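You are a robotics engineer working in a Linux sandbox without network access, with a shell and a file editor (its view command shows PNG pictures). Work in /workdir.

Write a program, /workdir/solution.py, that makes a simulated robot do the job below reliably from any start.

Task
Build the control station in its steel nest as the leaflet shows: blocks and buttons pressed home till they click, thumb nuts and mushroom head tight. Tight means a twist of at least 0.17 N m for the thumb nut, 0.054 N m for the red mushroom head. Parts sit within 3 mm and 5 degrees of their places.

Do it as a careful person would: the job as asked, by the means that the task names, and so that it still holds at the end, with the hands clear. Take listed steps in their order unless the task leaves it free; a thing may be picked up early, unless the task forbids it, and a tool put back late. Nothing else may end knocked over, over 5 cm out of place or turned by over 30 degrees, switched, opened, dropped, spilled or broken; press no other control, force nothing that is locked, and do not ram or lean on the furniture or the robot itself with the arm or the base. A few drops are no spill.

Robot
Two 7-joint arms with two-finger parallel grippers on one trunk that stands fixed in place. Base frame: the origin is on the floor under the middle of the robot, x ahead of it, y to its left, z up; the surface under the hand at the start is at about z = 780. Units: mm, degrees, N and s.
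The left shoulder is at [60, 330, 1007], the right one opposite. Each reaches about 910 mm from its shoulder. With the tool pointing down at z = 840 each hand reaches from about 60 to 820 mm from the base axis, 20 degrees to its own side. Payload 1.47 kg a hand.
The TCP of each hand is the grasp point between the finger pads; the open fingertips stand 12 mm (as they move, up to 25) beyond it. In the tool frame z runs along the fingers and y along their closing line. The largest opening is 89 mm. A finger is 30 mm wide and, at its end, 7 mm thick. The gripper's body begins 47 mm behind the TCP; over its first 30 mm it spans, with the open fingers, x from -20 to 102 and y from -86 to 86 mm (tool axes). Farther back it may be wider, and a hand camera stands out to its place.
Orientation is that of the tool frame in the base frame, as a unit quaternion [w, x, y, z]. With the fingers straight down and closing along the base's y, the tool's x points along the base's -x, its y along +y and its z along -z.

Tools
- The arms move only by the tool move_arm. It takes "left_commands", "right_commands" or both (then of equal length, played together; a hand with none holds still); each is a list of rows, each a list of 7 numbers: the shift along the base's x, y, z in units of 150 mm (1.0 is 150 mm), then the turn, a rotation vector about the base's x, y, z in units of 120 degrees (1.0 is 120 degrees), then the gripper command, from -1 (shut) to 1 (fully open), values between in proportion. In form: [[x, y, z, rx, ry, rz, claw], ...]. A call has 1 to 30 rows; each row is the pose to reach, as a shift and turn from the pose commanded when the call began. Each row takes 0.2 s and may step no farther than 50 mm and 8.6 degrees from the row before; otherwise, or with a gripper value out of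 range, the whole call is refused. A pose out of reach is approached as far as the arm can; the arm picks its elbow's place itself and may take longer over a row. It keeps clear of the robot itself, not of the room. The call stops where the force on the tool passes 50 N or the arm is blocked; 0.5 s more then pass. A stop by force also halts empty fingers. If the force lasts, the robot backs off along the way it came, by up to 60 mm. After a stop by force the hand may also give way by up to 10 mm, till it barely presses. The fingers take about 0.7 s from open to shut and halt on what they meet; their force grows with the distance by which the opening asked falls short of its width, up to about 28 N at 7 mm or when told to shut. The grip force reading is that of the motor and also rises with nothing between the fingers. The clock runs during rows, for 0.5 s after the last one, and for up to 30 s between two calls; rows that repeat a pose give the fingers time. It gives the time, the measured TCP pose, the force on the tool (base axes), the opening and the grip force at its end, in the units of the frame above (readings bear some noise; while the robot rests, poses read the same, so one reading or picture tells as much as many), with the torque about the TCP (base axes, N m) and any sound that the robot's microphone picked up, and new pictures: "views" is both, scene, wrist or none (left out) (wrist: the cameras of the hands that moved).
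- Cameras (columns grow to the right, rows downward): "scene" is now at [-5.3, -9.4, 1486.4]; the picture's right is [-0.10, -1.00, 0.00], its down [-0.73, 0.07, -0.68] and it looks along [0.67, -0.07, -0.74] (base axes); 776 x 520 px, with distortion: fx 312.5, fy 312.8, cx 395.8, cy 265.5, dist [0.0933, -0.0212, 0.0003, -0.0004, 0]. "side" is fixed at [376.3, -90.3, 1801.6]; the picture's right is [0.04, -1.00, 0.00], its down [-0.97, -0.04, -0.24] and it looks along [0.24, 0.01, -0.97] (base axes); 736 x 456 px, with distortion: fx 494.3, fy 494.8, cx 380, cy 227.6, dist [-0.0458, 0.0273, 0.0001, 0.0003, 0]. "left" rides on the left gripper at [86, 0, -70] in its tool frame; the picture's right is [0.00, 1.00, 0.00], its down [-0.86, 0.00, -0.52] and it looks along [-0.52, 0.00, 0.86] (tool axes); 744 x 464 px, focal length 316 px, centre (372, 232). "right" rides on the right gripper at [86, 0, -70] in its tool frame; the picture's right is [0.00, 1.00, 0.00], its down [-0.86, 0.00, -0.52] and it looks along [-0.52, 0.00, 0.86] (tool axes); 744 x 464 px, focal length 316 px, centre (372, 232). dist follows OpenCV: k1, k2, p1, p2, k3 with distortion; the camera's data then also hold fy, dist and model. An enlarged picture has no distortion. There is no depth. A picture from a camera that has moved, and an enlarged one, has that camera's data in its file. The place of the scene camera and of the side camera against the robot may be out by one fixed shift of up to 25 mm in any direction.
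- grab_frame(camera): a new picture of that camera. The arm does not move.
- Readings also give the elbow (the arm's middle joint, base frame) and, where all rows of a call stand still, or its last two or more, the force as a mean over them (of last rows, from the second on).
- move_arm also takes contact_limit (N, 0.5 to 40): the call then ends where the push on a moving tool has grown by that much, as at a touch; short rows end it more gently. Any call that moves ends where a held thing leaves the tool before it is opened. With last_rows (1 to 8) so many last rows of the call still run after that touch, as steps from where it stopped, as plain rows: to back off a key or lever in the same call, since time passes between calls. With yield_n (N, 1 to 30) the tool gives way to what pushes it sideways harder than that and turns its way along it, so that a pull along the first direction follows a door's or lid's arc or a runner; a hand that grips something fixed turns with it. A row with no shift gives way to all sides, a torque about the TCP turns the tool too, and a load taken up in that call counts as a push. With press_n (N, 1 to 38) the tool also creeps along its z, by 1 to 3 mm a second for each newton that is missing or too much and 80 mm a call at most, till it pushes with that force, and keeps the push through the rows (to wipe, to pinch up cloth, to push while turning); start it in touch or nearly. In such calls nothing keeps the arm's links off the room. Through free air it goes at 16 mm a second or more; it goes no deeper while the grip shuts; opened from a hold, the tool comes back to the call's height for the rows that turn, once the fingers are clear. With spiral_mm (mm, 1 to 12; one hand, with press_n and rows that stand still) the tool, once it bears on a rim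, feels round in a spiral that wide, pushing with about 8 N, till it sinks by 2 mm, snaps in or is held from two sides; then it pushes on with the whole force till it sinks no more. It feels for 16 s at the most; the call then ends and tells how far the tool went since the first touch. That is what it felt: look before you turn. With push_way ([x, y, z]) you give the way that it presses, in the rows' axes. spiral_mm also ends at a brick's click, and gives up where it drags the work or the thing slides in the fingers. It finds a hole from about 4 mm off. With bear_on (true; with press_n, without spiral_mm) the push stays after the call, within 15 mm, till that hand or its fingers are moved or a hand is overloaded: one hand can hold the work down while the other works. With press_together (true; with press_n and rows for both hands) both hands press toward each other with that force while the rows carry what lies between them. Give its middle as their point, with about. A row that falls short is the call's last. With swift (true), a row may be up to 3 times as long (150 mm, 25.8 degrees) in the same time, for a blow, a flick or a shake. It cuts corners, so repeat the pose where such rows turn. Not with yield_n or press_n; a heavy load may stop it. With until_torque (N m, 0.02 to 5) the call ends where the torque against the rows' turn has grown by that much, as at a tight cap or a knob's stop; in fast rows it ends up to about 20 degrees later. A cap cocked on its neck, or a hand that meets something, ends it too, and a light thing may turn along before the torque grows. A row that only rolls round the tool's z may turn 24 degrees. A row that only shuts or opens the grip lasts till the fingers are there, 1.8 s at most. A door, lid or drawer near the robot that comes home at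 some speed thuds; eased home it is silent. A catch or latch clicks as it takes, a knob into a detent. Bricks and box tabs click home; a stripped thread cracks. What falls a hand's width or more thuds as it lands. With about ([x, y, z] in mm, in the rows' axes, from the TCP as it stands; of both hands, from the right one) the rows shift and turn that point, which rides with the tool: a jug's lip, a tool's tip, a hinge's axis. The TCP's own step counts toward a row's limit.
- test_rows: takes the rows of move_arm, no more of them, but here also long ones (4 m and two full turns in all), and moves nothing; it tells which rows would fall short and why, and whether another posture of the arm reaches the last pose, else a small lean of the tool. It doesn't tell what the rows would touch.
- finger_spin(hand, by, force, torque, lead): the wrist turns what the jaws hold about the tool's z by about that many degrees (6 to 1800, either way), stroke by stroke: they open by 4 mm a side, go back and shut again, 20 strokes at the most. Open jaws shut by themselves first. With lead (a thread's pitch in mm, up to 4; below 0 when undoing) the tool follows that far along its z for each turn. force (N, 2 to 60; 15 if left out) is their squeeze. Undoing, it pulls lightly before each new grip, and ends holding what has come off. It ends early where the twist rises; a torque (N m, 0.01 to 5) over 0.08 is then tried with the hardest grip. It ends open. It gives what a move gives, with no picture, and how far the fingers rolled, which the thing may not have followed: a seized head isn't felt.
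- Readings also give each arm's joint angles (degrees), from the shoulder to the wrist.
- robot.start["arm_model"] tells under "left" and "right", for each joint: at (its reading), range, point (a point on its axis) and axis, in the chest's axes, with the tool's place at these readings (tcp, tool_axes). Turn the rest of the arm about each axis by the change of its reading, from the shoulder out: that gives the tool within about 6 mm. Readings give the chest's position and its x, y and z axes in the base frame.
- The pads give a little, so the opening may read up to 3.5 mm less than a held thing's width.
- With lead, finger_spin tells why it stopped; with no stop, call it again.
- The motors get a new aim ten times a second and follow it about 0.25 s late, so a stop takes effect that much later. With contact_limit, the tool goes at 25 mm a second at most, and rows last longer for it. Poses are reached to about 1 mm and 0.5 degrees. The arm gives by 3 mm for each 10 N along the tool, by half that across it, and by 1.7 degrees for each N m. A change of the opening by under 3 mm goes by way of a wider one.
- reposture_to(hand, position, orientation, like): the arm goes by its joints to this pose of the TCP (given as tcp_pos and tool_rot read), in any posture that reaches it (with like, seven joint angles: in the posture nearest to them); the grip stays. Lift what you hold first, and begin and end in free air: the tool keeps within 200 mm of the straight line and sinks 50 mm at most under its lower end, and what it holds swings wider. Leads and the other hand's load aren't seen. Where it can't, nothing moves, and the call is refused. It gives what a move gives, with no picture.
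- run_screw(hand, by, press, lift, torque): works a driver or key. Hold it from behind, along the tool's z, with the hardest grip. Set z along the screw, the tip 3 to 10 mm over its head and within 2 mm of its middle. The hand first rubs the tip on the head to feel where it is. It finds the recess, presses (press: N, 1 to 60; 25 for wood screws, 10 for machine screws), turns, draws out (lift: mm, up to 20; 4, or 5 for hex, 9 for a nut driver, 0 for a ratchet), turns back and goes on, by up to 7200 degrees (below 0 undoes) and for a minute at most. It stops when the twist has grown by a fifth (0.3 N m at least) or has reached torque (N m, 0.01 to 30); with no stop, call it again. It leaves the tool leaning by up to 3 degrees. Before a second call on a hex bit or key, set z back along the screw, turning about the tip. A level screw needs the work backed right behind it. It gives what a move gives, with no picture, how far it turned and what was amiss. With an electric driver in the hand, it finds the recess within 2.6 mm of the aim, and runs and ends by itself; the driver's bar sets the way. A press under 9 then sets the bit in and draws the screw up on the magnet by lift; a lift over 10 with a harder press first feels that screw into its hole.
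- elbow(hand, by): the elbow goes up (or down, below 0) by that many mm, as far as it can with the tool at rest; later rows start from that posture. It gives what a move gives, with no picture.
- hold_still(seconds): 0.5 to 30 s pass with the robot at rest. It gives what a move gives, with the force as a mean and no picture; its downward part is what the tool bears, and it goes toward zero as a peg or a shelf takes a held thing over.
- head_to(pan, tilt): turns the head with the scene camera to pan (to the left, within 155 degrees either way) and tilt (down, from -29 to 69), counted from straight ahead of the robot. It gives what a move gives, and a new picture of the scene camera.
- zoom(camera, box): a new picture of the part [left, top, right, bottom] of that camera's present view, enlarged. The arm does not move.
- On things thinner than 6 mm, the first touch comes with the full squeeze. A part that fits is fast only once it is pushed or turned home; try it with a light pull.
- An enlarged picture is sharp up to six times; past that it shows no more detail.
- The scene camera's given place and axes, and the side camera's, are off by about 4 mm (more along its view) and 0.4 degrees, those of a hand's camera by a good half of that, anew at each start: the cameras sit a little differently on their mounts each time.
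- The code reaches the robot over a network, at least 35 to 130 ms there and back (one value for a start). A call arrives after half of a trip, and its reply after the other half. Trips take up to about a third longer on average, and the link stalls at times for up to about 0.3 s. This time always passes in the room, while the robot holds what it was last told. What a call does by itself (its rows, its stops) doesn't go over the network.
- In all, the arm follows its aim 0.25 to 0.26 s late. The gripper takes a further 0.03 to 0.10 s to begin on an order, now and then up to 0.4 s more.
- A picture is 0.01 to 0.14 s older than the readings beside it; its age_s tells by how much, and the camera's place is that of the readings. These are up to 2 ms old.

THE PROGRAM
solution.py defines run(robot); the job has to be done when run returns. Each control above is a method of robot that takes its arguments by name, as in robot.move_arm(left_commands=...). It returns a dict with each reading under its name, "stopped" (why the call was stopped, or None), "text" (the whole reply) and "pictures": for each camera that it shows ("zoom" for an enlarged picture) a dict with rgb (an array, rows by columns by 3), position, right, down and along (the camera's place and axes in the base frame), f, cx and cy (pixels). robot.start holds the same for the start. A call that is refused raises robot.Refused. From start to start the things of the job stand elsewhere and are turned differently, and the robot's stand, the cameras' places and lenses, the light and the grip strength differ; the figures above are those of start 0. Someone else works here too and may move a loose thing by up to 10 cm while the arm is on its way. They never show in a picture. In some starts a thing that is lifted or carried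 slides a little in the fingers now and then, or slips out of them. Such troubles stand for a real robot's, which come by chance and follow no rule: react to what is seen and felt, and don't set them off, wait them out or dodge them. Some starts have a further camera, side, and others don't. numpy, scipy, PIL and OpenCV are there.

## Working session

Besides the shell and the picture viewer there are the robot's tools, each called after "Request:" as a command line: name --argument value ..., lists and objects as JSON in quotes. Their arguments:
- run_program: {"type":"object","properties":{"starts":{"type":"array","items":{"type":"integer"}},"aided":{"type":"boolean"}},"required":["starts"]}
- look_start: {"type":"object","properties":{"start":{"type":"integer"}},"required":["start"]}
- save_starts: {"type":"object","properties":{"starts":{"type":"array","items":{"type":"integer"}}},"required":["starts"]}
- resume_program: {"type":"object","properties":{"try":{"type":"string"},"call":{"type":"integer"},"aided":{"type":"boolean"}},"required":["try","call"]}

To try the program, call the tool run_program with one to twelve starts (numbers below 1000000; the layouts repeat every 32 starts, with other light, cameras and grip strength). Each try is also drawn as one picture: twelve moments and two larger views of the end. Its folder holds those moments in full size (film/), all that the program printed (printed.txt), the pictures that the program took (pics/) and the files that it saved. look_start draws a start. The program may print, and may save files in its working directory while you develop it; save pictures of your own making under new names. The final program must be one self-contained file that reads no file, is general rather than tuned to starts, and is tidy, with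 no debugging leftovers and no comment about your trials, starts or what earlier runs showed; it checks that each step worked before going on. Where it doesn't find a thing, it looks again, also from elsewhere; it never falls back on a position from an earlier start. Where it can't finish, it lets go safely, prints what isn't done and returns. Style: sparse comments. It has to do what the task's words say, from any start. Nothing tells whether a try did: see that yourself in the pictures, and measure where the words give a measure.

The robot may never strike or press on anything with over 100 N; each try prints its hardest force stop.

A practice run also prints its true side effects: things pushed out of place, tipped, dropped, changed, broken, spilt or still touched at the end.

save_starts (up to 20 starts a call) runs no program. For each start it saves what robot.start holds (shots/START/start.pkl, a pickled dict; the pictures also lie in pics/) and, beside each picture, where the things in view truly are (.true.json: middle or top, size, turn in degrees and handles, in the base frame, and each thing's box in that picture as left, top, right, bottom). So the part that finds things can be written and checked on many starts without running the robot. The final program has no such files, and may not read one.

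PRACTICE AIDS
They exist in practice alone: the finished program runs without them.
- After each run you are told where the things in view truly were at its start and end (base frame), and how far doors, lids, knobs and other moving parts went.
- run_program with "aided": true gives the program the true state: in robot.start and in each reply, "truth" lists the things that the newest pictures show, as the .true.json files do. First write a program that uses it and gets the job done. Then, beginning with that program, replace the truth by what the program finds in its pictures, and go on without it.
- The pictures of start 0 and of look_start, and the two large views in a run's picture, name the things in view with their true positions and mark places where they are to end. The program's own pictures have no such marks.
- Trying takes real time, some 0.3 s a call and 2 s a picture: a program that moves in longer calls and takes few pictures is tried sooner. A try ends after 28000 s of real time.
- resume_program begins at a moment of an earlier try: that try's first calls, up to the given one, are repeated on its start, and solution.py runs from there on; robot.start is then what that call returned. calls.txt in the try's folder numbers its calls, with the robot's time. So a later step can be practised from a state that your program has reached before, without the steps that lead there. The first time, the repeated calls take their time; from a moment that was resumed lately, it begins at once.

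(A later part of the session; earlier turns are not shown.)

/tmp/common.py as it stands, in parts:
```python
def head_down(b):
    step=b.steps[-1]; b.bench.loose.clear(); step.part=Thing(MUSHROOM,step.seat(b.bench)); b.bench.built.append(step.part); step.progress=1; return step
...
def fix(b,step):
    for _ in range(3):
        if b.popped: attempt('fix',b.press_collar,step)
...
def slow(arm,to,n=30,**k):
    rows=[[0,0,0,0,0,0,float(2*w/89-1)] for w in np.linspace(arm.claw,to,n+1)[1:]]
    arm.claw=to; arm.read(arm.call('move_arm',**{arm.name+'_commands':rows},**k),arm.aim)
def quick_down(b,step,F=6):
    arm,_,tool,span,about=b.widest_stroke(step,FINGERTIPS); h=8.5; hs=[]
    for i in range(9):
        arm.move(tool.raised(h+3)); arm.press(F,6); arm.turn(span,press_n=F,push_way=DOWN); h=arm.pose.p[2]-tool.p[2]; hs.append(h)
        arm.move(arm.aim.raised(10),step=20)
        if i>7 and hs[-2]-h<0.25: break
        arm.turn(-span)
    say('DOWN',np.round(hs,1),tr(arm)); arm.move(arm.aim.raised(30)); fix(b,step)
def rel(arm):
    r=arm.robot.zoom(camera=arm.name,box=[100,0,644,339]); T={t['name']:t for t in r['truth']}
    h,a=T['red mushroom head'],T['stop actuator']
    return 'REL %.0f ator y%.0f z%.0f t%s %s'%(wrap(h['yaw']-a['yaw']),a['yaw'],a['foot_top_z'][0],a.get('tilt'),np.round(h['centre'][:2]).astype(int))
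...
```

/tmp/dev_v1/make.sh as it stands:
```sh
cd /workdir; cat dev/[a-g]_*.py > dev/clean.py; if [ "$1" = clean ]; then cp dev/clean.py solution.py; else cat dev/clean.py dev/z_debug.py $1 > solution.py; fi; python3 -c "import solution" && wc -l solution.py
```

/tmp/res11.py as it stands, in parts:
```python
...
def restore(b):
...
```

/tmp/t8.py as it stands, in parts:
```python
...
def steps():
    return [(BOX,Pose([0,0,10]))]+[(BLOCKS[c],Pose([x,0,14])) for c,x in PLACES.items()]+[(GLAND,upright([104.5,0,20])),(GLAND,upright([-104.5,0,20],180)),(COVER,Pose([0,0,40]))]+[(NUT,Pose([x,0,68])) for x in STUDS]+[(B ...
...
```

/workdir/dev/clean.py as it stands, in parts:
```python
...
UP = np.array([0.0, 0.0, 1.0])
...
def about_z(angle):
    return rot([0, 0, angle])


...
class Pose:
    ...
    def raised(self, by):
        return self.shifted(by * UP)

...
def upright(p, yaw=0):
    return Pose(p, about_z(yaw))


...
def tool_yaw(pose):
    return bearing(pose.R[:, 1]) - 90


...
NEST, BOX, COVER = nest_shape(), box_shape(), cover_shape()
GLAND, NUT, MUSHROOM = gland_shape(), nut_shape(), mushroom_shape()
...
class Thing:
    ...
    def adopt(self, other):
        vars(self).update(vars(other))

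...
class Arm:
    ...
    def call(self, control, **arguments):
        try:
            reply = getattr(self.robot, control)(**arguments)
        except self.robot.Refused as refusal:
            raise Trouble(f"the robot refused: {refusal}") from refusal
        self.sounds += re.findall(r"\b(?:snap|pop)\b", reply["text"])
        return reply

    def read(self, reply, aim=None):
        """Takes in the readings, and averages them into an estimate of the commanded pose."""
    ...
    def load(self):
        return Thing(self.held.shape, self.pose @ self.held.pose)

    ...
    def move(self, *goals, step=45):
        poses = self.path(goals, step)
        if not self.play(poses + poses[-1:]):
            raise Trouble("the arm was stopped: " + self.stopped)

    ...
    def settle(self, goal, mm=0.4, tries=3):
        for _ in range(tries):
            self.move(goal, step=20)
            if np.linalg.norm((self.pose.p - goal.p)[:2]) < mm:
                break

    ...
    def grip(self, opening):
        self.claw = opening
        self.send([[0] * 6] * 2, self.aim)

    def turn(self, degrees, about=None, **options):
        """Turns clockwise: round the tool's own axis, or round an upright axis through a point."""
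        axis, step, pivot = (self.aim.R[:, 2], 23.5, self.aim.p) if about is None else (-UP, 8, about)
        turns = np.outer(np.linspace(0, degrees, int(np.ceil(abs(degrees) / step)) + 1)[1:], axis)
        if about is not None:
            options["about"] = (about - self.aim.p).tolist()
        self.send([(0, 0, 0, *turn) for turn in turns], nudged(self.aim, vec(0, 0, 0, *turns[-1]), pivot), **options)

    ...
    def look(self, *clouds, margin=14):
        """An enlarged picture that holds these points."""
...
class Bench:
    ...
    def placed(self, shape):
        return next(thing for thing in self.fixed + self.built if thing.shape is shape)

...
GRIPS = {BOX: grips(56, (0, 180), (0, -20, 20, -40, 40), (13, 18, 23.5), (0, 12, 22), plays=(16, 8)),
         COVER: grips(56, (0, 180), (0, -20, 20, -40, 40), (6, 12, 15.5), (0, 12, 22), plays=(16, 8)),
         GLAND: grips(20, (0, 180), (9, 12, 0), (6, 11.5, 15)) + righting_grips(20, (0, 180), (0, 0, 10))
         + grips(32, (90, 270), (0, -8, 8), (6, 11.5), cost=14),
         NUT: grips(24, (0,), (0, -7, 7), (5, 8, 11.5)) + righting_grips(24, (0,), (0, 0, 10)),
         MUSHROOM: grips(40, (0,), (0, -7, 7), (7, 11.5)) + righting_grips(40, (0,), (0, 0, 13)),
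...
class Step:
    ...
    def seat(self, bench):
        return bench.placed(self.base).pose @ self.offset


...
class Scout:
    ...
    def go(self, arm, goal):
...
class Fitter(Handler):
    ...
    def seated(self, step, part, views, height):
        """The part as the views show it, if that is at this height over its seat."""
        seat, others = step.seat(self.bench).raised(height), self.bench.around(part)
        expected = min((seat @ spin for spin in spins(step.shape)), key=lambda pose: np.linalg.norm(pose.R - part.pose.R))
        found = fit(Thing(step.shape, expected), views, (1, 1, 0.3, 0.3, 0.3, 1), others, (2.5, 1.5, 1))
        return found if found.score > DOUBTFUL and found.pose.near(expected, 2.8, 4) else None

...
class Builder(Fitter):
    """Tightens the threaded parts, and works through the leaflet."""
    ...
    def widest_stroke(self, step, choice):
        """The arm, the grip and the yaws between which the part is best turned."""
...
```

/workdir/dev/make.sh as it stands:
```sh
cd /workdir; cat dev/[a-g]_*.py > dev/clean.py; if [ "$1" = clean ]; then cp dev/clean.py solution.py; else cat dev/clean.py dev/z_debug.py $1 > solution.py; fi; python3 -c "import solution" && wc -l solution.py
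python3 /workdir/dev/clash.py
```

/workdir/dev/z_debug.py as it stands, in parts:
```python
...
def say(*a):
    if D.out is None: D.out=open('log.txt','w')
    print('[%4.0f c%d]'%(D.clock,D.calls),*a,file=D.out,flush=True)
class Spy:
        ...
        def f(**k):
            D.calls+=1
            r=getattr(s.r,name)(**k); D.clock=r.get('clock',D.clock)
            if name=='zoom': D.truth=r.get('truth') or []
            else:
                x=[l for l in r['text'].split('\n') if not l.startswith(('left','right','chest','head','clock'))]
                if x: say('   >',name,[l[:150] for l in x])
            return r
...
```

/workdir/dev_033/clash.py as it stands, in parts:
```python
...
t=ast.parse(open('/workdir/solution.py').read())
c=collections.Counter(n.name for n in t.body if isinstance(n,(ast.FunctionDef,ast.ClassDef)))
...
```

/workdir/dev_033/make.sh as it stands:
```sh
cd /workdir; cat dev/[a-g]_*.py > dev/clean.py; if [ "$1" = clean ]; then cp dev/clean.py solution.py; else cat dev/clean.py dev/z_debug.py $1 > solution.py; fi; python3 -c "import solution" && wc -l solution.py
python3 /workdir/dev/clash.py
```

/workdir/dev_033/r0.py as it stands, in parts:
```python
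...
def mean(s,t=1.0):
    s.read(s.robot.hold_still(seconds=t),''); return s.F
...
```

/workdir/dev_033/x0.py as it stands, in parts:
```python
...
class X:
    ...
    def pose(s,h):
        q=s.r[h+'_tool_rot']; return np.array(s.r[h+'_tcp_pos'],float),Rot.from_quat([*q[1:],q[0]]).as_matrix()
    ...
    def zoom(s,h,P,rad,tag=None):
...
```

```bash
cd /workdir; grep -v "settle\|went\|STROKE\|roll\|press\|off seat\|POSTURE\|MOVE OFF\|test_rows\|feel\|stopped in row" runs/048_start11/log.txt | cut -c1-190 | head -150
```

```text
[ 886 c4]    > move_arm ['heard: pop']
[ 972 c46] DOWN [ 6.4  5.4  4.2  3.3  2.5  1.4  0.6 -0.2 -0.2] head [452 167] z860 y-104 t0| ator [452 167] z832 y172 t0|
[ 973 c47] RECLICK
[1000 c61]    > move_arm ['heard: snap']
[1008 c65] RECLICKED
[1029 c70]   verify #1 mushroom head sc 0.85 [452.8 165.3 859.9] err xy [-0.2 -0.6] foot -0.1 yaw 0.0 tilt 0.2/0
[1038 c77] CLOSE 38.5 popped False [-0.1 -0.3  2.4] w 39.9 [-0.6 -0.4  0.4] REL 84 ator y174 z832 t0 [453 166]
[1040 c78]    > move_arm ['heard: pop']
[1040 c79]    TWIST popped True [0.  0.4 0.6] T [ 0.03 -0.02 -0.01] [-0.3 -0.4  1.9] REL 79 ator y145 z832 t0 [454 167]
[1042 c80]    OPEN True True
[1043 c81] RECLICK
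[1068 c94]    > move_arm ['heard: snap']
[1077 c98] RECLICKED
[1099 c103]   verify #2 mushroom head sc 0.86 [452.9 165.5 859.9] err xy [-0.1 -0.4] foot -0.2 yaw 0.0 tilt 0.2/0
[1108 c110] CLOSE 38 popped False [-0.3  0.2  2.3] w 39.9 [-0.6 -0.6  0.2] REL 78 ator y143 z832 t0 [453 166]
[1110 c112]    TWIST popped False [-0.6  0.2  0.7] T [ 0.02  0.05 -0.04] [0.3 0.6 0. ] REL 77 ator y142 z832 t0 [453 166]
[1111 c113]    OPEN False False
[1121 c120] CLOSE 38 popped False [-0.3 -0.5  2.1] w 40.0 [-0.6 -0.3 -0.8] REL 77 ator y142 z832 t0 [452 166]
[1122 c121]    > move_arm ['heard: pop']
[1122 c122]    TWIST popped True [-0.5  0.2  1. ] T [-0.02  0.01  0.02] [-0.2  0.   2.5] REL 72 ator y121 z832 t0 [453 166]
[1123 c123]    OPEN True True
[1124 c124] RECLICK
[1150 c137]    > move_arm ['heard: snap']
[1157 c141] RECLICKED
[1180 c146]   verify #3 mushroom head sc 0.86 [452.6 165.6 859.9] err xy [ 0.6 -0.4] foot -0.2 yaw 0.0 tilt 0.2/0
[1188 c153] CLOSE 37.5 popped False [-0.1 -0.5  1.7] w 39.5 [-0.1  0.5  0.3] REL 72 ator y123 z832 t0 [452 166]
[1190 c155]    TWIST popped False [ 1.1 -0.6  0.3] T [ 0.07 -0.02  0.02] [-1.8  2.2  0.2] REL 73 ator y117 z832 t1 [454 165]
[1192 c156]    OPEN False False
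[1202 c163] CLOSE 37 popped False [-0.4 -0.1  2.4] w 40.0 [-0.2  0.4  0.4] REL 73 ator y117 z832 t0 [452 166]
[1204 c165]    TWIST popped False [-0.8  0.1  0. ] T [-0.04  0.06  0.03] [-0.8  0.   1.6] REL 73 ator y112 z832 t0 [452 166]
[1206 c166]    OPEN False False
[1214 c172]    > move_arm ['heard: pop']
[1216 c175] HARD True Tm [-0.08, 0.055, 0.01] Fm [-3.  -3.6 16.4] REL 72 ator y113 z832 t0 [453 167]
[1221 c180]    STEP 3 True T 0.03 Tm [-0.067, 0.027, 0.003] Fm [-3.  -1.5 15.6] REL 72 ator y112 z832 t0 [453 167]
[1225 c185]    STEP 3 True T -0.02 Tm [-0.063, 0.01, -0.027] Fm [-2.1 -1.4 15.7] REL 72 ator y112 z832 t0 [453 167]
[1229 c190]    STEP 3 True T 0.05 Tm [-0.093, 0.05, 0.02] Fm [-1.1 -1.4 16.1] REL 73 ator y111 z832 t0 [453 167]
[1234 c195]    STEP 3 True T 0.13 Tm [-0.187, 0.143, 0.05] Fm [-3.4 -3.7 20.6] REL 72 ator y109 z832 t0 [453 167]
[1238 c200]    STEP 5 True T 0.16 Tm [-0.197, 0.147, 0.107] Fm [-2.6 -3.3 22. ] REL 72 ator y104 z832 t0 [454 167]
[1242 c205]    STEP 5 True T 0.20 Tm [-0.19, 0.04, 0.13] Fm [-1.6 -3.7 23.6] REL 72 ator y99 z832 t1 [454 167]
[1246 c210]    STEP 10 True T 0.18 Tm [-0.18, -0.027, 0.117] Fm [-2.  -3.1 23.2] REL 73 ator y89 z831 t1 [454 167]
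[1251 c215]    STEP 20 True T 0.21 Tm [-0.21, -0.21, 0.19] Fm [ 2.4 -0.5 22.9] REL 72 ator y72 z831 t6 [455 169]
[1255 c220]    STEP -10 True T -0.18 Tm [-0.257, 0.0, -0.147] Fm [-0.3 -1.8 24.1] REL 72 ator y81 z831 t4 [454 168]
[1259 c225]    STEP -20 True T -0.16 Tm [-0.017, 0.193, -0.143] Fm [-1.4  0.9 24.8] REL 72 ator y101 z831 t5 [453 170]
[1264 c230]    STEP 10 True T 0.13 Tm [-0.157, -0.033, 0.13] Fm [ 0.3 -0.7 23.8] REL 72 ator y92 z831 t4 [454 168]
[1268 c235]    STEP 10 True T 0.25 Tm [-0.207, -0.16, 0.19] Fm [ 3.1  1.  24. ] REL 72 ator y82 z831 t5 [455 168]
[1272 c240]    STEP 10 True T 0.37 Tm [-0.277, -0.19, 0.297] Fm [ 2.5 -0.1 24.5] REL 72 ator y72 z831 t7 [455 169]
[1276 c245]    STEP 20 True T 0.92 Tm [-0.463, 0.043, 0.83] Fm [-7.  -9.7 29.7] REL 72 ator y55 z831 t6 [449 167]
[1278 c247]    OPEN True REL 72 ator y49 z833 t0 [452 166]
[1286 c250] END real 552 cpu 33 rss 115
```

```bash
cd /workdir; cat >> /tmp/common.py <<'E'
def across(b,step):
    arm=b.arms[1]; grip=GRIPS[MUSHROOM][0]; place=step.part.pose.p*[1,1,0]+step.seat(b.bench).p*UP
    tool=min((upright(place,b.bench.placed(COVER).pose.yaw+15+k)@grip.pose for k in (0,180)),key=arm.strain)
    arm.claw=60; b.go(arm,tool.raised(25)); f=b.seated(step,step.part,[arm.look(step.part.cloud,margin=40)],0)
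    if f: step.part.adopt(f); tool.p[:2]=f.pose.p[:2]
    return arm,tool
E
cat > /tmp/x.py <<'E'
def _build(b):
    restore(b); step=head_down(b); quick_down(b,step); tool=None
    for mode,v in [('rows',36),('spin',4),('rows',35),('spin',7),('rows',34),('spin',10),('rows',35),('spin',5),('rows',35),('spin',5),('rows',36),('rows',36)]:
        if tool is None: arm,tool=across(b,step)
        arm.grip(45); arm.settle(tool.raised(1),0.3,5)
        try:
            if mode=='rows':
                slow(arm,v,16)
                say('CLOSE',v,'popped',b.popped,(arm.pose.p-tool.p).round(1),'w',arm.width,arm.force,rel(arm))
                if not b.popped:
                    z=arm.aim.R[:,2]; c=lambda w:float(2*w/89-1)
                    rows=[[0,0,0,*(z*d/120).tolist(),c(w)] for d,w in ((15,v),(30,v),(45,v),(60,45))]
                    try: r=arm.call('move_arm',right_commands=rows,until_torque=0.09,last_rows=1)
                    except Trouble: r=arm.call('move_arm',right_commands=rows)
                    j=arm.twist; arm.read(r); arm.claw=45
                    say('   TWIST popped',b.popped,'did %.0f'%(j-arm.twist),(arm.pose.p-tool.p).round(1),'w',arm.width,rel(arm))
            else:
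                say('SPIN',v,(arm.pose.p-tool.p).round(1),rel(arm))
                arm.read(arm.call('finger_spin',hand='right',by=50,force=v,torque=0.08,lead=1.25)); arm.claw=arm.width
                say('   SPUN popped',b.popped,(arm.pose.p-tool.p).round(1),'w',arm.width,rel(arm))
        except Trouble: pass
        p=b.popped; arm.grip(45)
        if b.popped:
            arm.move(arm.aim.raised(40)); fix(b,step); tool=None
    arm.move(arm.aim.raised(40))
Builder.build=_build
E
sh dev/make.sh "/tmp/res11.py /tmp/common.py /tmp/x.py"
```

```text
2090 solution.py
twice: ['run']
undefined: set()
```

Request:
resume_program --try "033_start11" --call 550 --aided true

```text
start 11: the program ran to its end; ended at 1433 s after 311 calls; force stops 0; side effects: none; picture: runs/049_start11/film.png
truly, at the start (base frame, mm): steel nest middle [434.0, 127.0, 789.0], turned 66.0 degrees; station box middle [490.0, 415.0, 817.0], turned -90.0 degrees; cable gland middle [653.0, 407.0, 794.0], turned 2.0 degrees; cable gland middle [743.0, 40.0, 790.0], turned 38.0 degrees; station cover middle [580.0, 415.0, 795.0], turned -90.0 degrees; green contact block middle [509.0, -109.0, 801.0], turned 161.0 degrees; blue lamp block middle [640.0, -90.0, 801.0], turned -68.0 degrees; red contact block middle [659.0, 96.0, 797.0], turned -144.0 degrees; thumb nut middle [601.0, 221.0, 788.0], turned 60.0 degrees; thumb nut middle [648.0, 152.0, 788.0], turned 124.0 degrees; green run button middle [558.0, -240.0, 797.0], turned 0.0 degrees; blue pilot lens middle [662.0, 36.0, 794.0], turned 76.0 degrees; stop actuator middle [585.0, 59.0, 799.0], turned 76.0 degrees; red mushroom head middle [465.0, -185.0, 795.0], turned 117.0 degrees; button tray middle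 [558.0, -155.0, 787.0], turned -90.0 degrees; orange wooden block middle [478.0, -375.0, 802.0], turned -8.0 degrees
truly, at the end (base frame, mm): steel nest middle [434.0, 127.0, 789.0], turned 66.0 degrees; station box middle [434.0, 127.0, 823.0], turned 66.0 degrees; cable gland middle [477.0, 223.0, 810.0], turned 66.0 degrees; cable gland middle [392.0, 32.0, 810.0], turned -114.0 degrees; station cover middle [435.0, 128.0, 831.0], turned 66.0 degrees; thumb nut middle [467.0, 200.0, 850.0], turned 28.0 degrees; thumb nut middle [402.0, 54.0, 850.0], turned 82.0 degrees; green run button middle [418.0, 90.0, 845.0], turned 37.0 degrees; blue pilot lens middle [435.0, 128.0, 847.0], turned 21.0 degrees; stop actuator middle [452.0, 166.0, 851.0], turned 61.0 degrees; red mushroom head middle [452.0, 166.0, 871.0], turned 133.0 degrees; yellow wooden block middle [475.0, -444.0, 802.0], turned 3.0 degrees; orange wooden block middle [478.0, -375.0, 802.0], turned -8.0 degrees; white wooden block middle [542.0, -373.0, 802.0], turned 4.0 degrees; green wooden block middle [555.0, -424.0, 802.0], turned -5.0 degrees; block tray middle [556.0, -410.0, 793.0], turned -1.0 degrees
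fix: something is in the way of the hand
fix: something is in the way of the hand
Not done: mushroom head
```

```bash
cd /workdir; grep -v "settle\|went\|STROKE\|  roll\|press\|off seat\|POSTURE\|MOVE OFF\|test_rows\|feel\|force on the tool changed\|verify\|RECLICK$\|heard: snap" runs/049_start11/log.txt | cut -c1-220 | head -150
```

```text
[ 886 c4]    > move_arm ['heard: pop']
[ 972 c46] DOWN [ 6.2  5.4  4.4  3.4  2.5  1.5  0.2 -0.2 -0.1] head [452 167] z860 y-90 t0| ator [452 167] z832 y-173 t0|
[1006 c65] RECLICKED
[1024 c76] CLOSE 36 popped False [-0.6 -0.6  0.6] w 39.4 [ 0.3  0.  -0.1] REL 83 ator y-177 z832 t0 [452 166]
[1024 c77] TROUBLE the robot refused: last_rows goes with contact_limit, without body_aid, and is less than the rows
[1026 c78]    > move_arm ['heard: pop']
[1026 c79]    TWIST popped True did 56 [-1.5 -1.7  0.8] w 45.1 REL 72 ator y156 z832 t0 [452 166]
[1060 c97] RECLICKED
[1073 c107] SPIN 4 [-0.6  0.7 -0.3] REL 72 ator y156 z832 t0 [452 166]
[1085 c108]    > finger_spin ['fingers rolled: 1.0', 'strokes: 2', 'stopped: the twist at the wrist rose to the torque asked for']
[1085 c109]    SPUN popped False [-0.3  0.6  0.1] w 58.6 REL 75 ator y153 z832 t0 [452 166]
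[1096 c118] CLOSE 35 popped False [ 0.4 -0.   1.1] w 40.0 [ 0.1 -0.8  0.1] REL 75 ator y153 z832 t0 [452 166]
[1096 c119] TROUBLE the robot refused: last_rows goes with contact_limit, without body_aid, and is less than the rows
[1098 c120]    > move_arm ['heard: pop']
[1098 c121]    TWIST popped True did 56 [0.1 0.9 1. ] w 45.2 REL 72 ator y120 z832 t0 [453 166]
[1132 c140] RECLICKED
[1145 c150] SPIN 7 [-0.4 -0.5  2.2] REL 72 ator y123 z832 t0 [452 166]
[1157 c151]    > finger_spin ['fingers rolled: 1.0', 'strokes: 2', 'stopped: the twist at the wrist rose to the torque asked for']
[1157 c152]    SPUN popped False [-0.2 -0.4  2.4] w 58.4 REL 74 ator y120 z832 t0 [452 166]
[1168 c161] CLOSE 34 popped False [-0.1 -0.2  0.5] w 39.5 [-0.2  0.8  0.3] REL 74 ator y120 z832 t0 [452 166]
[1168 c162] TROUBLE the robot refused: last_rows goes with contact_limit, without body_aid, and is less than the rows
[1170 c163]    > move_arm ['heard: pop']
[1170 c164]    TWIST popped True did 56 [-0.4 -0.3  1.3] w 44.9 REL 72 ator y98 z832 t0 [451 166]
[1187 c172] TROUBLE something is in the way of the hand
[1219 c190] RECLICKED
[1233 c200] SPIN 10 [-0.1  1.5  2. ] REL 72 ator y99 z832 t0 [452 166]
[1245 c201]    > finger_spin ['fingers rolled: 1.0', 'strokes: 2', 'stopped: the twist at the wrist rose to the torque asked for']
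[1245 c202]    SPUN popped False [-0.   1.6  2.2] w 60.2 REL 75 ator y97 z832 t0 [452 166]
[1255 c209] CLOSE 35 popped False [-0.2  0.2  0.5] w 39.9 [ 1.5 -0.4  0.3] REL 75 ator y97 z832 t0 [452 166]
[1255 c210] TROUBLE the robot refused: last_rows goes with contact_limit, without body_aid, and is less than the rows
[1257 c212]    TWIST popped False did 56 [0.2 0.4 0.1] w 45.5 REL 72 ator y92 z832 t0 [452 166]
[1266 c220] SPIN 5 [-0.5 -0.3  1.3] REL 72 ator y92 z832 t0 [452 166]
[1278 c221]    > finger_spin ['fingers rolled: 1.0', 'strokes: 2', 'stopped: the twist at the wrist rose to the torque asked for']
[1278 c222]    SPUN popped False [-0.2 -0.3  1.6] w 58.8 REL 74 ator y90 z832 t0 [452 166]
[1285 c227] CLOSE 35 popped False [-0.1 -0.1  0.8] w 39.9 [ 0.5 -0.4  0.2] REL 74 ator y90 z832 t0 [452 166]
[1285 c228] TROUBLE the robot refused: last_rows goes with contact_limit, without body_aid, and is less than the rows
[1287 c230]    TWIST popped False did 56 [-0.5  0.9  0.6] w 44.3 REL 72 ator y84 z832 t0 [452 166]
[1296 c238] SPIN 5 [ 1.  -0.   0.2] REL 72 ator y84 z832 t0 [452 166]
[1308 c239]    > finger_spin ['fingers rolled: 1.0', 'strokes: 2', 'stopped: the twist at the wrist rose to the torque asked for']
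[1308 c240]    SPUN popped False [0.2 0.7 0.6] w 58.6 REL 74 ator y82 z832 t0 [452 166]
[1320 c248]    > move_arm ['heard: pop']
[1320 c249] CLOSE 36 popped True [ 0.4 -0.   1.4] w 40.1 [ 0.   0.1 -0.8] REL 75 ator y81 z832 t0 [452 166]
[1362 c270] RECLICKED
[1380 c281] CLOSE 36 popped False [0.1 0.6 1.1] w 39.8 [ 0.7 -0.2 -0.4] REL 74 ator y79 z832 t0 [452 166]
[1380 c282] TROUBLE the robot refused: last_rows goes with contact_limit, without body_aid, and is less than the rows
[1382 c283]    > move_arm ['heard: pop']
[1382 c284]    TWIST popped True did 56 [0.7 0.3 1.1] w 45.5 REL 72 ator y70 z832 t0 [453 166]
[1400 c292] TROUBLE something is in the way of the hand
[1430 c309] RECLICKED
[1432 c311] END real 545 cpu 19 rss 117
```

```bash
cd /workdir; cat > /tmp/x.py <<'E'
def ny(arm,p):
    r=arm.robot.zoom(camera=arm.name,box=[100,0,644,339]); t=min((t for t in r['truth'] if t['name']=='thumb nut'),key=lambda t:np.linalg.norm(np.array(t['centre'])-p))
    return t['yaw']
def _build(b):
    restore(b); head_down(b); step=b.steps[7]; p=step.part.middle; say('nut',p)
    arm,grip,tool,span,about=b.widest_stroke(step,GRIPS[NUT]); tool=tool@Pose(R=about_z(span/2))
    arm.settle(tool,0.5,3); arm.grip(0); say('start',ny(arm,p))
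    def go(d,n,stop=9):
        for _ in range(n):
            arm.turn(d); T0=arm.torque[2]; T=[arm.call('hold_still',seconds=0.5)[arm.name+'_wrist_torque'][2] for _ in range(3)]
            say('STEP',d,'tool %.1f'%tool_yaw(arm.pose),'nut',ny(arm,p),'T0 %.2f T %.3f'%(T0,np.mean(T)))
            if np.mean(T)>stop: break
    go(-2,8); go(-5,8); go(5,6); go(2,25,0.38); go(-2,12)
    arm.grip(grip.opening); arm.move(arm.aim.raised(40))
Builder.build=_build
E
sh dev/make.sh "/tmp/res11.py /tmp/common.py /tmp/x.py"
```

```text
2079 solution.py
twice: ['run']
undefined: set()
```

Request:
resume_program --try "033_start11" --call 550 --aided true

```text
start 11: the program ran to its end; ended at 1147 s after 304 calls; force stops 0; side effects: none; picture: runs/050_start11/film.png
truly, at the start (base frame, mm): steel nest middle [434.0, 127.0, 789.0], turned 66.0 degrees; station box middle [490.0, 415.0, 817.0], turned -90.0 degrees; cable gland middle [653.0, 407.0, 794.0], turned 2.0 degrees; cable gland middle [743.0, 40.0, 790.0], turned 38.0 degrees; station cover middle [580.0, 415.0, 795.0], turned -90.0 degrees; green contact block middle [509.0, -109.0, 801.0], turned 161.0 degrees; blue lamp block middle [640.0, -90.0, 801.0], turned -68.0 degrees; red contact block middle [659.0, 96.0, 797.0], turned -144.0 degrees; thumb nut middle [601.0, 221.0, 788.0], turned 60.0 degrees; thumb nut middle [648.0, 152.0, 788.0], turned 124.0 degrees; green run button middle [558.0, -240.0, 797.0], turned 0.0 degrees; blue pilot lens middle [662.0, 36.0, 794.0], turned 76.0 degrees; stop actuator middle [585.0, 59.0, 799.0], turned 76.0 degrees; red mushroom head middle [465.0, -185.0, 795.0], turned 117.0 degrees; button tray middle [558.0, -155.0, 787.0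], turned -90.0 degrees; orange wooden block middle [478.0, -375.0, 802.0], turned -8.0 degrees
truly, at the end (base frame, mm): steel nest middle [434.0, 127.0, 789.0], turned 66.0 degrees; station box middle [434.0, 127.0, 823.0], turned 67.0 degrees; cable gland middle [475.0, 223.0, 810.0], turned 67.0 degrees; cable gland middle [393.0, 31.0, 810.0], turned -113.0 degrees; station cover middle [435.0, 127.0, 831.0], turned 66.0 degrees; thumb nut middle [466.0, 200.0, 850.0], turned 28.0 degrees; thumb nut middle [402.0, 53.0, 850.0], turned 97.0 degrees; green run button middle [418.0, 89.0, 845.0], turned 37.0 degrees; blue pilot lens middle [435.0, 127.0, 847.0], turned 21.0 degrees; stop actuator middle [451.0, 166.0, 851.0], turned 97.0 degrees; red mushroom head middle [451.0, 166.0, 879.0], turned 169.0 degrees; yellow wooden block middle [475.0, -444.0, 802.0], turned 3.0 degrees; orange wooden block middle [478.0, -375.0, 802.0], turned -8.0 degrees; white wooden block middle [542.0, -373.0, 802.0], turned 4.0 degrees; green wooden block middle [555.0, -424.0, 802.0], turned -5.0 degrees; block tray middle [556.0, -410.0, 793.0], turned -1.0 degrees
Not done: mushroom head
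```

```bash
cd /workdir; grep  "STEP\|start\|heard\|Trace\|TROUBLE" runs/050_start11/log.txt | cut -c12-220 | head -150
```

```text
tart 82.0
STEP -2 tool -115.2 nut 82.0 T0 -0.11 T -0.033
STEP -2 tool -113.2 nut 82.0 T0 -0.14 T -0.053
STEP -2 tool -110.9 nut 83.0 T0 -0.05 T -0.030
STEP -2 tool -109.3 nut 83.0 T0 -0.07 T -0.043
STEP -2 tool -106.8 nut 83.0 T0 -0.03 T -0.023
STEP -2 tool -104.7 nut 83.0 T0 0.00 T -0.033
STEP -2 tool -102.9 nut 83.0 T0 0.01 T 0.013
STEP -2 tool -100.8 nut 83.0 T0 0.02 T 0.037
STEP -5 tool -96.2 nut 84.0 T0 -0.17 T -0.017
STEP -5 tool -91.1 nut 88.0 T0 -0.17 T -0.023
STEP -5 tool -86.1 nut 93.0 T0 -0.14 T -0.040
STEP -5 tool -81.2 nut 98.0 T0 -0.09 T -0.030
STEP -5 tool -75.8 nut 103.0 T0 -0.06 T -0.013
STEP -5 tool -70.9 nut 108.0 T0 -0.02 T -0.033
STEP -5 tool -66.1 nut 113.0 T0 -0.03 T -0.023
STEP -5 tool -60.8 nut 118.0 T0 -0.01 T -0.010
STEP 5 tool -65.8 nut 113.0 T0 0.01 T 0.003
STEP 5 tool -70.5 nut 109.0 T0 0.07 T -0.003
 STEP 5 tool -75.8 nut 103.0 T0 0.02 T 0.030
 STEP 5 tool -80.5 nut 99.0 T0 0.09 T 0.043
 STEP 5 tool -85.7 nut 93.0 T0 0.12 T 0.057
 STEP 5 tool -90.6 nut 89.0 T0 0.17 T 0.063
 STEP 2 tool -92.4 nut 88.0 T0 0.15 T 0.067
 STEP 2 tool -94.3 nut 86.0 T0 0.18 T 0.097
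 STEP 2 tool -96.3 nut 85.0 T0 0.22 T 0.107
 STEP 2 tool -98.2 nut 83.0 T0 0.23 T 0.117
 STEP 2 tool -100.3 nut 82.0 T0 0.27 T 0.130
 STEP 2 tool -102.5 nut 80.0 T0 0.26 T 0.083
 STEP 2 tool -104.5 nut 79.0 T0 0.21 T 0.097
 STEP 2 tool -106.4 nut 79.0 T0 0.27 T 0.143
 STEP 2 tool -108.2 nut 78.0 T0 0.18 T 0.097
 STEP 2 tool -110.4 nut 78.0 T0 0.24 T 0.107
 STEP 2 tool -112.3 nut 77.0 T0 0.21 T 0.113
 STEP 2 tool -114.2 nut 77.0 T0 0.21 T 0.100
 STEP 2 tool -116.4 nut 77.0 T0 0.25 T 0.150
 STEP 2 tool -118.4 nut 76.0 T0 0.17 T 0.107
 STEP 2 tool -120.4 nut 76.0 T0 0.17 T 0.103
 STEP 2 tool -122.4 nut 76.0 T0 0.15 T 0.107
 STEP 2 tool -124.6 nut 76.0 T0 0.14 T 0.083
 STEP 2 tool -126.4 nut 76.0 T0 0.09 T 0.120
 STEP 2 tool -128.8 nut 76.0 T0 0.07 T 0.083
 STEP 2 tool -130.7 nut 76.0 T0 0.08 T 0.030
 STEP 2 tool -132.8 nut 76.0 T0 0.08 T 0.017
 STEP 2 tool -134.8 nut 76.0 T0 0.03 T -0.027
 STEP 2 tool -136.7 nut 76.0 T0 -0.07 T -0.047
 STEP 2 tool -138.7 nut 76.0 T0 0.11 T 0.097
 STEP 2 tool -140.6 nut 76.0 T0 0.26 T 0.130
 STEP -2 tool -139.1 nut 77.0 T0 -0.19 T -0.070
 STEP -2 tool -137.5 nut 77.0 T0 -0.27 T -0.067
 STEP -2 tool -135.5 nut 79.0 T0 -0.25 T -0.047
 STEP -2 tool -133.3 nut 81.0 T0 -0.19 T -0.053
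 STEP -2 tool -131.4 nut 83.0 T0 -0.20 T -0.060
 STEP -2 tool -129.2 nut 85.0 T0 -0.23 T -0.067
 STEP -2 tool -127.1 nut 87.0 T0 -0.15 T -0.040
 STEP -2 tool -125.2 nut 89.0 T0 -0.16 T -0.057
 STEP -2 tool -123.1 nut 91.0 T0 -0.10 T -0.030
 STEP -2 tool -121.2 nut 93.0 T0 -0.09 T -0.050
 STEP -2 tool -119.2 nut 95.0 T0 -0.09 T -0.010
 STEP -2 tool -116.9 nut 97.0 T0 -0.04 T -0.030
```

```bash
cd /workdir; grep -n "finger_spin" runs/0[0-4]*/solution.py | cut -c1-260 | tail -12; grep -B6 -A2 "come off" runs/03[4-9]*/log.txt | cut -c1-200
```

```text
runs/016_start11/solution.py:1917:            p0=arm.pops; r=arm.call('finger_spin',hand=arm.name,by=900,force=10,torque=0.07,lead=1.25); arm.read(r); arm.claw=arm.width; st(arm,ref,'spin'); say(r['text'][:20],[l for l in r['text'].split('\n') if not l.startsw
runs/016_start12/solution.py:1917:            p0=arm.pops; r=arm.call('finger_spin',hand=arm.name,by=900,force=10,torque=0.07,lead=1.25); arm.read(r); arm.claw=arm.width; st(arm,ref,'spin'); say(r['text'][:20],[l for l in r['text'].split('\n') if not l.startsw
runs/016_start2/solution.py:1917:            p0=arm.pops; r=arm.call('finger_spin',hand=arm.name,by=900,force=10,torque=0.07,lead=1.25); arm.read(r); arm.claw=arm.width; st(arm,ref,'spin'); say(r['text'][:20],[l for l in r['text'].split('\n') if not l.startswi
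runs/016_start3/solution.py:1917:            p0=arm.pops; r=arm.call('finger_spin',hand=arm.name,by=900,force=10,torque=0.07,lead=1.25); arm.read(r); arm.claw=arm.width; st(arm,ref,'spin'); say(r['text'][:20],[l for l in r['text'].split('\n') if not l.startswi
runs/016_start4/solution.py:1917:            p0=arm.pops; r=arm.call('finger_spin',hand=arm.name,by=900,force=10,torque=0.07,lead=1.25); arm.read(r); arm.claw=arm.width; st(arm,ref,'spin'); say(r['text'][:20],[l for l in r['text'].split('\n') if not l.startswi
runs/016_start5/solution.py:1917:            p0=arm.pops; r=arm.call('finger_spin',hand=arm.name,by=900,force=10,torque=0.07,lead=1.25); arm.read(r); arm.claw=arm.width; st(arm,ref,'spin'); say(r['text'][:20],[l for l in r['text'].split('\n') if not l.startswi
runs/016_start7/solution.py:1917:            p0=arm.pops; r=arm.call('finger_spin',hand=arm.name,by=900,force=10,torque=0.07,lead=1.25); arm.read(r); arm.claw=arm.width; st(arm,ref,'spin'); say(r['text'][:20],[l for l in r['text'].split('\n') if not l.startswi
runs/016_start8/solution.py:1917:            p0=arm.pops; r=arm.call('finger_spin',hand=arm.name,by=900,force=10,torque=0.07,lead=1.25); arm.read(r); arm.claw=arm.width; st(arm,ref,'spin'); say(r['text'][:20],[l for l in r['text'].split('\n') if not l.startswi
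runs/016_start9/solution.py:1917:            p0=arm.pops; r=arm.call('finger_spin',hand=arm.name,by=900,force=10,torque=0.07,lead=1.25); arm.read(r); arm.claw=arm.width; st(arm,ref,'spin'); say(r['text'][:20],[l for l in r['text'].split('\n') if not l.startswi
runs/038_start11/solution.py:1859:    s.read(robot.finger_spin(hand=s.h,by=700,force=4,torque=0.06,lead=1.25),'spin'); say(truth(s))
runs/038_start11/solution.py:1861:        s.read(robot.finger_spin(hand=s.h,by=700,force=4,torque=0.06,lead=1.25),'spin'); say(truth(s))
runs/049_start11/solution.py:2083:                arm.read(arm.call('finger_spin',hand='right',by=50,force=v,torque=0.08,lead=1.25)); arm.claw=arm.width
runs/038_start11/log.txt-start 1.8 1.5 59.3 F 0.6 0.5 -0.1 T -0.02 -0.05 -0.01 w 51.7 j 9.2 2.94 times; it has an f, cx and cy of its own
runs/038_start11/log.txt-state 11
runs/038_start11/log.txt:spin -0.6 -0.1 6.7 F -1.2 0.0 0.3 T 0.04 0.05 0.0 w 39.6 j 66.4 heard: pop fingers rolled: 60.0 strokes: 1 stopped: it has come off its thread and is still held
runs/038_start11/log.txt-head [452 164] z867 y108 t0| ator [452 164] z832 y85 t0| over [435 127] z820 y66 t0|
runs/038_start11/log.txt-grip 60 -0.5 -0.1 6.7 F 0.1 -0.3 0.2 T 0.05 0.0 -0.03 w 59.7 j 65.4
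```

```bash
cd /workdir; sed -n 1905,1925p runs/016_start11/solution.py | cut -c1-330; for r in runs/016_start*; do echo "== $r"; grep -h -i "spin\|rolled" $r/log.txt | cut -c1-260 | head -5; done; sed -n 1850,1866p runs/038_start11/solution.py | cut -c1-200
```

```text
        arm.move(at(9),step=2); st(arm,ref,'low'); arm.held=None; arm.grip(44); st(arm,ref,'open')
    else:
        arm.move(at(9.5),step=2); st(arm,ref,'low'); arm.held=None; arm.grip(38.5); st(arm,ref,'light'); tr(arm); arm.press(2.5); st(arm,ref,'pressed')
    tr(arm); arm.held=None; reclick(arm,ref,p0); arm.grip(50); tr(arm)
    step.part=Thing(MUSHROOM,seat.raised(7.5)); b.bench.built.append(step.part)
    arm.move(arm.aim.raised(50),step=20)
    arm,grip,start,end=b.widest_stroke(step); place=seat.p; about=None if grip.pose.tilt>179 else place
    arm.claw=grip.opening; b.go(arm,upright(place,start).raised(37)@grip.pose)
    ref=upright(place,start)@grip.pose
    if S in (3,4,5,7,8,9) and about is None:
        arm.settle(upright(place,(start+end)/2).raised(7.5)@grip.pose); 
        for k in range(4):
            p0=arm.pops; r=arm.call('finger_spin',hand=arm.name,by=900,force=10,torque=0.07,lead=1.25); arm.read(r); arm.claw=arm.width; st(arm,ref,'spin'); say(r['text'][:20],[l for l in r['text'].split('\n') if not l.startswith(('left','right','chest','head','clock'))]); tr(arm)
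            if arm.pops>p0: reclick(arm,ref,p0); arm.grip(50)
            elif 'twist' in r['text'] or 'torque' in arm.stopped: break
        hgt=arm.pose.p[2]-ref.p[2]
    else:
        turned=0; low=0
        for k in range(14):
            hgt=7.5-turned/360*1.25; p0=arm.pops
            arm.settle(upright(place,start).raised(max(hgt-0.5,-1))@grip.pose,0.5,2); arm.grip(37); st(arm,ref,'gripped')
== runs/016_start0
== runs/016_start1
== runs/016_start10
== runs/016_start11
== runs/016_start12
== runs/016_start2
== runs/016_start3
[ 888 c492]    > finger_spin ['fingers rolled: 900.0', 'strokes: 6']
[ 888 c492]   X spin [-0.4  0.8  6.7] F [ 0.5  0.5 -0.1] T [ 0.01  0.02 -0.01] w 58.6 gf 0.1 j -167.0
left_tc ['fingers rolled: 900.0', 'strokes: 6']
[ 948 c494]    > finger_spin ['fingers rolled: 900.0', 'strokes: 6']
[ 948 c494]   X spin [-0.9 -0.1  7. ] F [-0.8  0.5 -0.5] T [-0.02 -0.01  0.01] w 58.6 gf 0.0 j -167.8
== runs/016_start4
[ 761 c463]    > finger_spin ['heard: pop', 'fingers rolled: 150.0', 'strokes: 2', 'stopped: it has come off its thread and is still held']
[ 761 c463]   X spin [-1.  -0.5  7.4] F [-0.5 -0.5 -0.1] T [-0.01 -0.02  0.01] w 39.6 gf 27.4 j -150.6
left_tc ['heard: pop', 'fingers rolled: 150.0', 'strokes: 2', 'stopped: it has come off its thread and is still held']
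[ 827 c469]    > finger_spin ['fingers rolled: 900.0', 'strokes: 6']
[ 827 c469]   X spin [ 0.6 -0.9  6.6] F [ 0.2 -0.1  0.3] T [ 0.   -0.02  0.  ] w 58.4 gf 0.1 j -151.0
== runs/016_start5
[1073 c625]    > finger_spin ['fingers rolled: 0.0', 'strokes: 0', 'stopped: the jaws are shut, and hold nothing']
[1073 c625]   X spin [0.2 0.3 7.5] F [ 1.3  1.3 -0.8] T [-0.01  0.    0.02] w 0.0 gf 19.4 j -4.2
left_t ['fingers rolled: 0.0', 'strokes: 0', 'stopped: the jaws are shut, and hold nothing']
[1075 c627]    > finger_spin ['fingers rolled: 0.0', 'strokes: 0', 'stopped: the jaws are shut, and hold nothing']
[1075 c627]   X spin [0.2 0.3 7.5] F [-0.5  0.5 -0.5] T [-0.01  0.02 -0.02] w 0.0 gf 19.5 j -4.2
== runs/016_start7
[1058 c585]    > finger_spin ['fingers rolled: 900.0', 'strokes: 7']
[1058 c585]   X spin [-0.9  0.2  8.8] F [-0.1  0.2  0.3] T [ 0.   -0.01  0.  ] w 58.0 gf 0.0 j -6.8
left_t ['fingers rolled: 900.0', 'strokes: 7']
[1120 c587]    > finger_spin ['fingers rolled: 900.0', 'strokes: 7']
[1120 c587]   X spin [-0.4 -0.5 10.7] F [-0.2  0.   0.8] T [ 0.04 -0.02  0.02] w 58.3 gf 0.1 j -6.8
== runs/016_start8
== runs/016_start9
[ 910 c543]    > finger_spin ['heard: pop', 'fingers rolled: 41.0', 'strokes: 1', 'stopped: it has come off its thread and is still held']
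[ 910 c543]   X spin [0.3 0.4 7.6] F [0.4 1.2 0.2] T [ 0.01  0.04 -0.01] w 39.7 gf 24.0 j -46.9
left_tc ['heard: pop', 'fingers rolled: 41.0', 'strokes: 1', 'stopped: it has come off its thread and is still held']
[ 977 c549]    > finger_spin ['fingers rolled: 900.0', 'strokes: 7']
[ 977 c549]   X spin [0.3 0.8 5.6] F [ 0.5  0.4 -0.1] T [ 0.04 -0.03  0.  ] w 58.5 gf 0.0 j -44.9
    say('at',(a.pose.p-P(r0,856,f).p).round(1),a.force,a.stopped)
    t=H(robot,hand,P(r0,856,f).p); t.claw=89; t.read(robot.hold_still(seconds=0.5),'')
    for F in (3,8,12,16,20,25):
        t.press(F,6)
        if t.snaps: break
    say(truth(s)); shot(robot,'right',[150,0,594,277],'a.png')
    t.press(1); t.rel([0,0,3]); t.rel(-about_z(heading)[:,0]*25); say(truth(s))
def run(robot):
    s=begin(robot); at(s,6.5)
    s.read(robot.finger_spin(hand=s.h,by=700,force=4,torque=0.06,lead=1.25),'spin'); say(truth(s))
    if not s.pops:
        s.read(robot.finger_spin(hand=s.h,by=700,force=4,torque=0.06,lead=1.25),'spin'); say(truth(s))
    if not s.pops:
        s.grip(0); s.rel([0.7,0.7,0]); s.rel([-1.4,-1.4,0]); s.rel([0.7,0.7,0])
    s.grip(60); at(s,60,n=1); wind(s,0); at(s,90,(60,-130),n=1)
    slant(robot,s,-24,55,12.5)
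```

```bash
cd /workdir; python3 - <<'E'
import pickle,numpy as np
for s in (11,8,10,12):
    log,_,_,_=pickle.load(open(f'runs/033_start{s}/views.pkl','rb'))
    last={}
    print('start',s)
    for e in log:
        T=e['truth']; cov=[t for t in T if t['name']=='station cover']
        for t in T:
            if t['name']=='thumb nut' and 838<t['foot_top_z'][0]<852 and cov:
                k=tuple(np.round(np.array(t['centre'][:2])/30)); v=(t['foot_top_z'][0],round((t['yaw']-cov[0]['yaw'])%360))
                if last.get(k)!=v: print('  ',e['n'],t['centre'][:2],v)
                last[k]=v
E
```

```text
start 11
   83 [403.0, 54.0] (848.0, 37)
   84 [402.0, 54.0] (842.0, 15)
   89 [467.0, 200.0] (848.0, 344)
   90 [467.0, 200.0] (842.0, 322)
   120 [466.0, 200.0] (842.0, 323)
   123 [402.0, 53.0] (842.0, 16)
start 8
   81 [479.0, 166.0] (848.0, 108)
   82 [479.0, 166.0] (842.0, 87)
   87 [479.0, 166.0] (842.0, 86)
   87 [633.0, 120.0] (848.0, 323)
   88 [633.0, 121.0] (842.0, 301)
   114 [479.0, 166.0] (842.0, 87)
   120 [633.0, 121.0] (842.0, 302)
start 10
   84 [662.0, 188.0] (848.0, 19)
   85 [662.0, 188.0] (842.0, 356)
   90 [503.0, 180.0] (848.0, 225)
   91 [503.0, 180.0] (842.0, 202)
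   104 [663.0, 188.0] (842.0, 357)
   116 [503.0, 179.0] (842.0, 203)
start 12
   78 [379.0, 73.0] (848.0, 44)
   79 [378.0, 74.0] (842.0, 22)
   84 [378.0, 74.0] (842.0, 23)
   84 [538.0, 66.0] (848.0, 115)
   85 [378.0, 74.0] (842.0, 22)
   85 [538.0, 66.0] (842.0, 91)
   90 [378.0, 74.0] (842.0, 23)
   90 [538.0, 66.0] (842.0, 92)
```

```bash
cd /workdir; python3 - <<'E'
import pickle,numpy as np
for r in ('042_start11','033_start11','033_start8','033_start10','033_start12'):
    log,_,_,_=pickle.load(open(f'runs/{r}/views.pkl','rb'))
    print(r); last=None
    for e in log:
        T={t['name']:t for t in e['truth']}
        if 'red mushroom head' in T and 'stop actuator' in T:
            h,a=T['red mushroom head'],T['stop actuator']
            v=(h['foot_top_z'][0],a['foot_top_z'][0],round((h['yaw']-a['yaw'])%360),a['yaw'])
            if 855<h['foot_top_z'][0]<875 and v!=last: print('  ',e['n'],round(e['clock']),v)
            last=v
E
grep -h "TRIAL\|after" runs/044_start11/log.txt | tail -4 | cut -c1-200
```

```text
042_start11
   1 874 (868.0, 832.0, 72, 97.0)
   2 1124 (862.0, 833.0, 87, -23.0)
   3 1170 (862.0, 833.0, 87, -142.0)
   4 1216 (860.0, 832.0, 87, 96.0)
   5 1257 (862.0, 833.0, 87, -17.0)
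   6 1306 (860.0, 832.0, 88, -139.0)
   7 1353 (862.0, 833.0, 72, -154.0)
033_start11
   110 873 (868.0, 832.0, 71, 97.0)
   111 1016 (868.0, 833.0, 115, 89.0)
   112 1133 (868.0, 833.0, 115, -59.0)
   113 1262 (868.0, 833.0, 115, 137.0)
   114 1379 (868.0, 833.0, 115, -25.0)
   115 1494 (868.0, 833.0, 115, 173.0)
   116 1608 (868.0, 833.0, 115, 4.0)
   117 1732 (868.0, 833.0, 114, -131.0)
   118 1844 (868.0, 833.0, 114, 69.0)
   119 1959 (868.0, 833.0, 114, -74.0)
   120 2078 (868.0, 833.0, 115, 128.0)
   121 2192 (868.0, 833.0, 115, -42.0)
   122 2304 (868.0, 833.0, 115, 163.0)
   123 2429 (868.0, 833.0, 115, -3.0)
033_start8
   113 864 (868.0, 832.0, 81, -53.0)
   114 1000 (864.0, 833.0, 109, -53.0)
   115 1112 (864.0, 833.0, 109, -165.0)
   116 1226 (864.0, 833.0, 108, 70.0)
   117 1318 (864.0, 833.0, 109, -53.0)
   118 1431 (864.0, 833.0, 108, 134.0)
   119 1539 (864.0, 833.0, 109, -27.0)
   120 1831 (864.0, 833.0, 109, 164.0)
   121 2102 (864.0, 833.0, 108, 69.0)
   122 2376 (864.0, 833.0, 109, -106.0)
   123 2493 (864.0, 833.0, 108, 79.0)
   124 2602 (864.0, 833.0, 108, -87.0)
   125 2714 (864.0, 833.0, 109, 100.0)
033_start10
   114 910 (868.0, 832.0, 252, 140.0)
   115 1056 (866.0, 833.0, 227, -129.0)
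   116 1174 (866.0, 833.0, 228, 78.0)
   117 1295 (866.0, 833.0, 227, -81.0)
   118 1412 (866.0, 833.0, 227, 111.0)
   119 1520 (866.0, 833.0, 228, -60.0)
   120 1635 (866.0, 833.0, 228, -167.0)
   121 1925 (866.0, 833.0, 227, 38.0)
   122 2203 (866.0, 833.0, 228, -74.0)
   123 2407 (866.0, 833.0, 228, 138.0)
   124 2525 (866.0, 833.0, 227, -1.0)
   125 2635 (866.0, 833.0, 228, -168.0)
   126 2748 (866.0, 833.0, 227, 28.0)
   127 3035 (866.0, 833.0, 227, -84.0)
033_start12
   116 879 (868.0, 832.0, 319, -95.0)
   117 1019 (866.0, 833.0, 240, 19.0)
   118 1130 (866.0, 833.0, 240, -131.0)
   119 1245 (866.0, 833.0, 240, 65.0)
   120 1357 (866.0, 833.0, 240, -12.0)
   121 1482 (866.0, 833.0, 240, -175.0)
   122 1593 (866.0, 833.0, 240, 23.0)
   123 1707 (866.0, 833.0, 239, -144.0)
   124 1828 (866.0, 833.0, 240, 78.0)
   125 1939 (866.0, 833.0, 240, -66.0)
   126 2048 (866.0, 833.0, 240, 128.0)
   127 2171 (866.0, 833.0, 239, -48.0)
   128 2282 (866.0, 833.0, 239, 139.0)
   129 2394 (866.0, 833.0, 240, -26.0)
[1177 c136] TRIAL 0 35 popped True True h 1.6  head [454 167] z861 y-10 t1| ator [454 167] z831 y95 t1|
[1180 c138]     after True 
[1226 c158] TRIAL 0 10 popped False True h 0.9  head [453 166] z861 y69 t0| ator [453 166] z832 y94 t0|
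[1229 c160]     after True 
```

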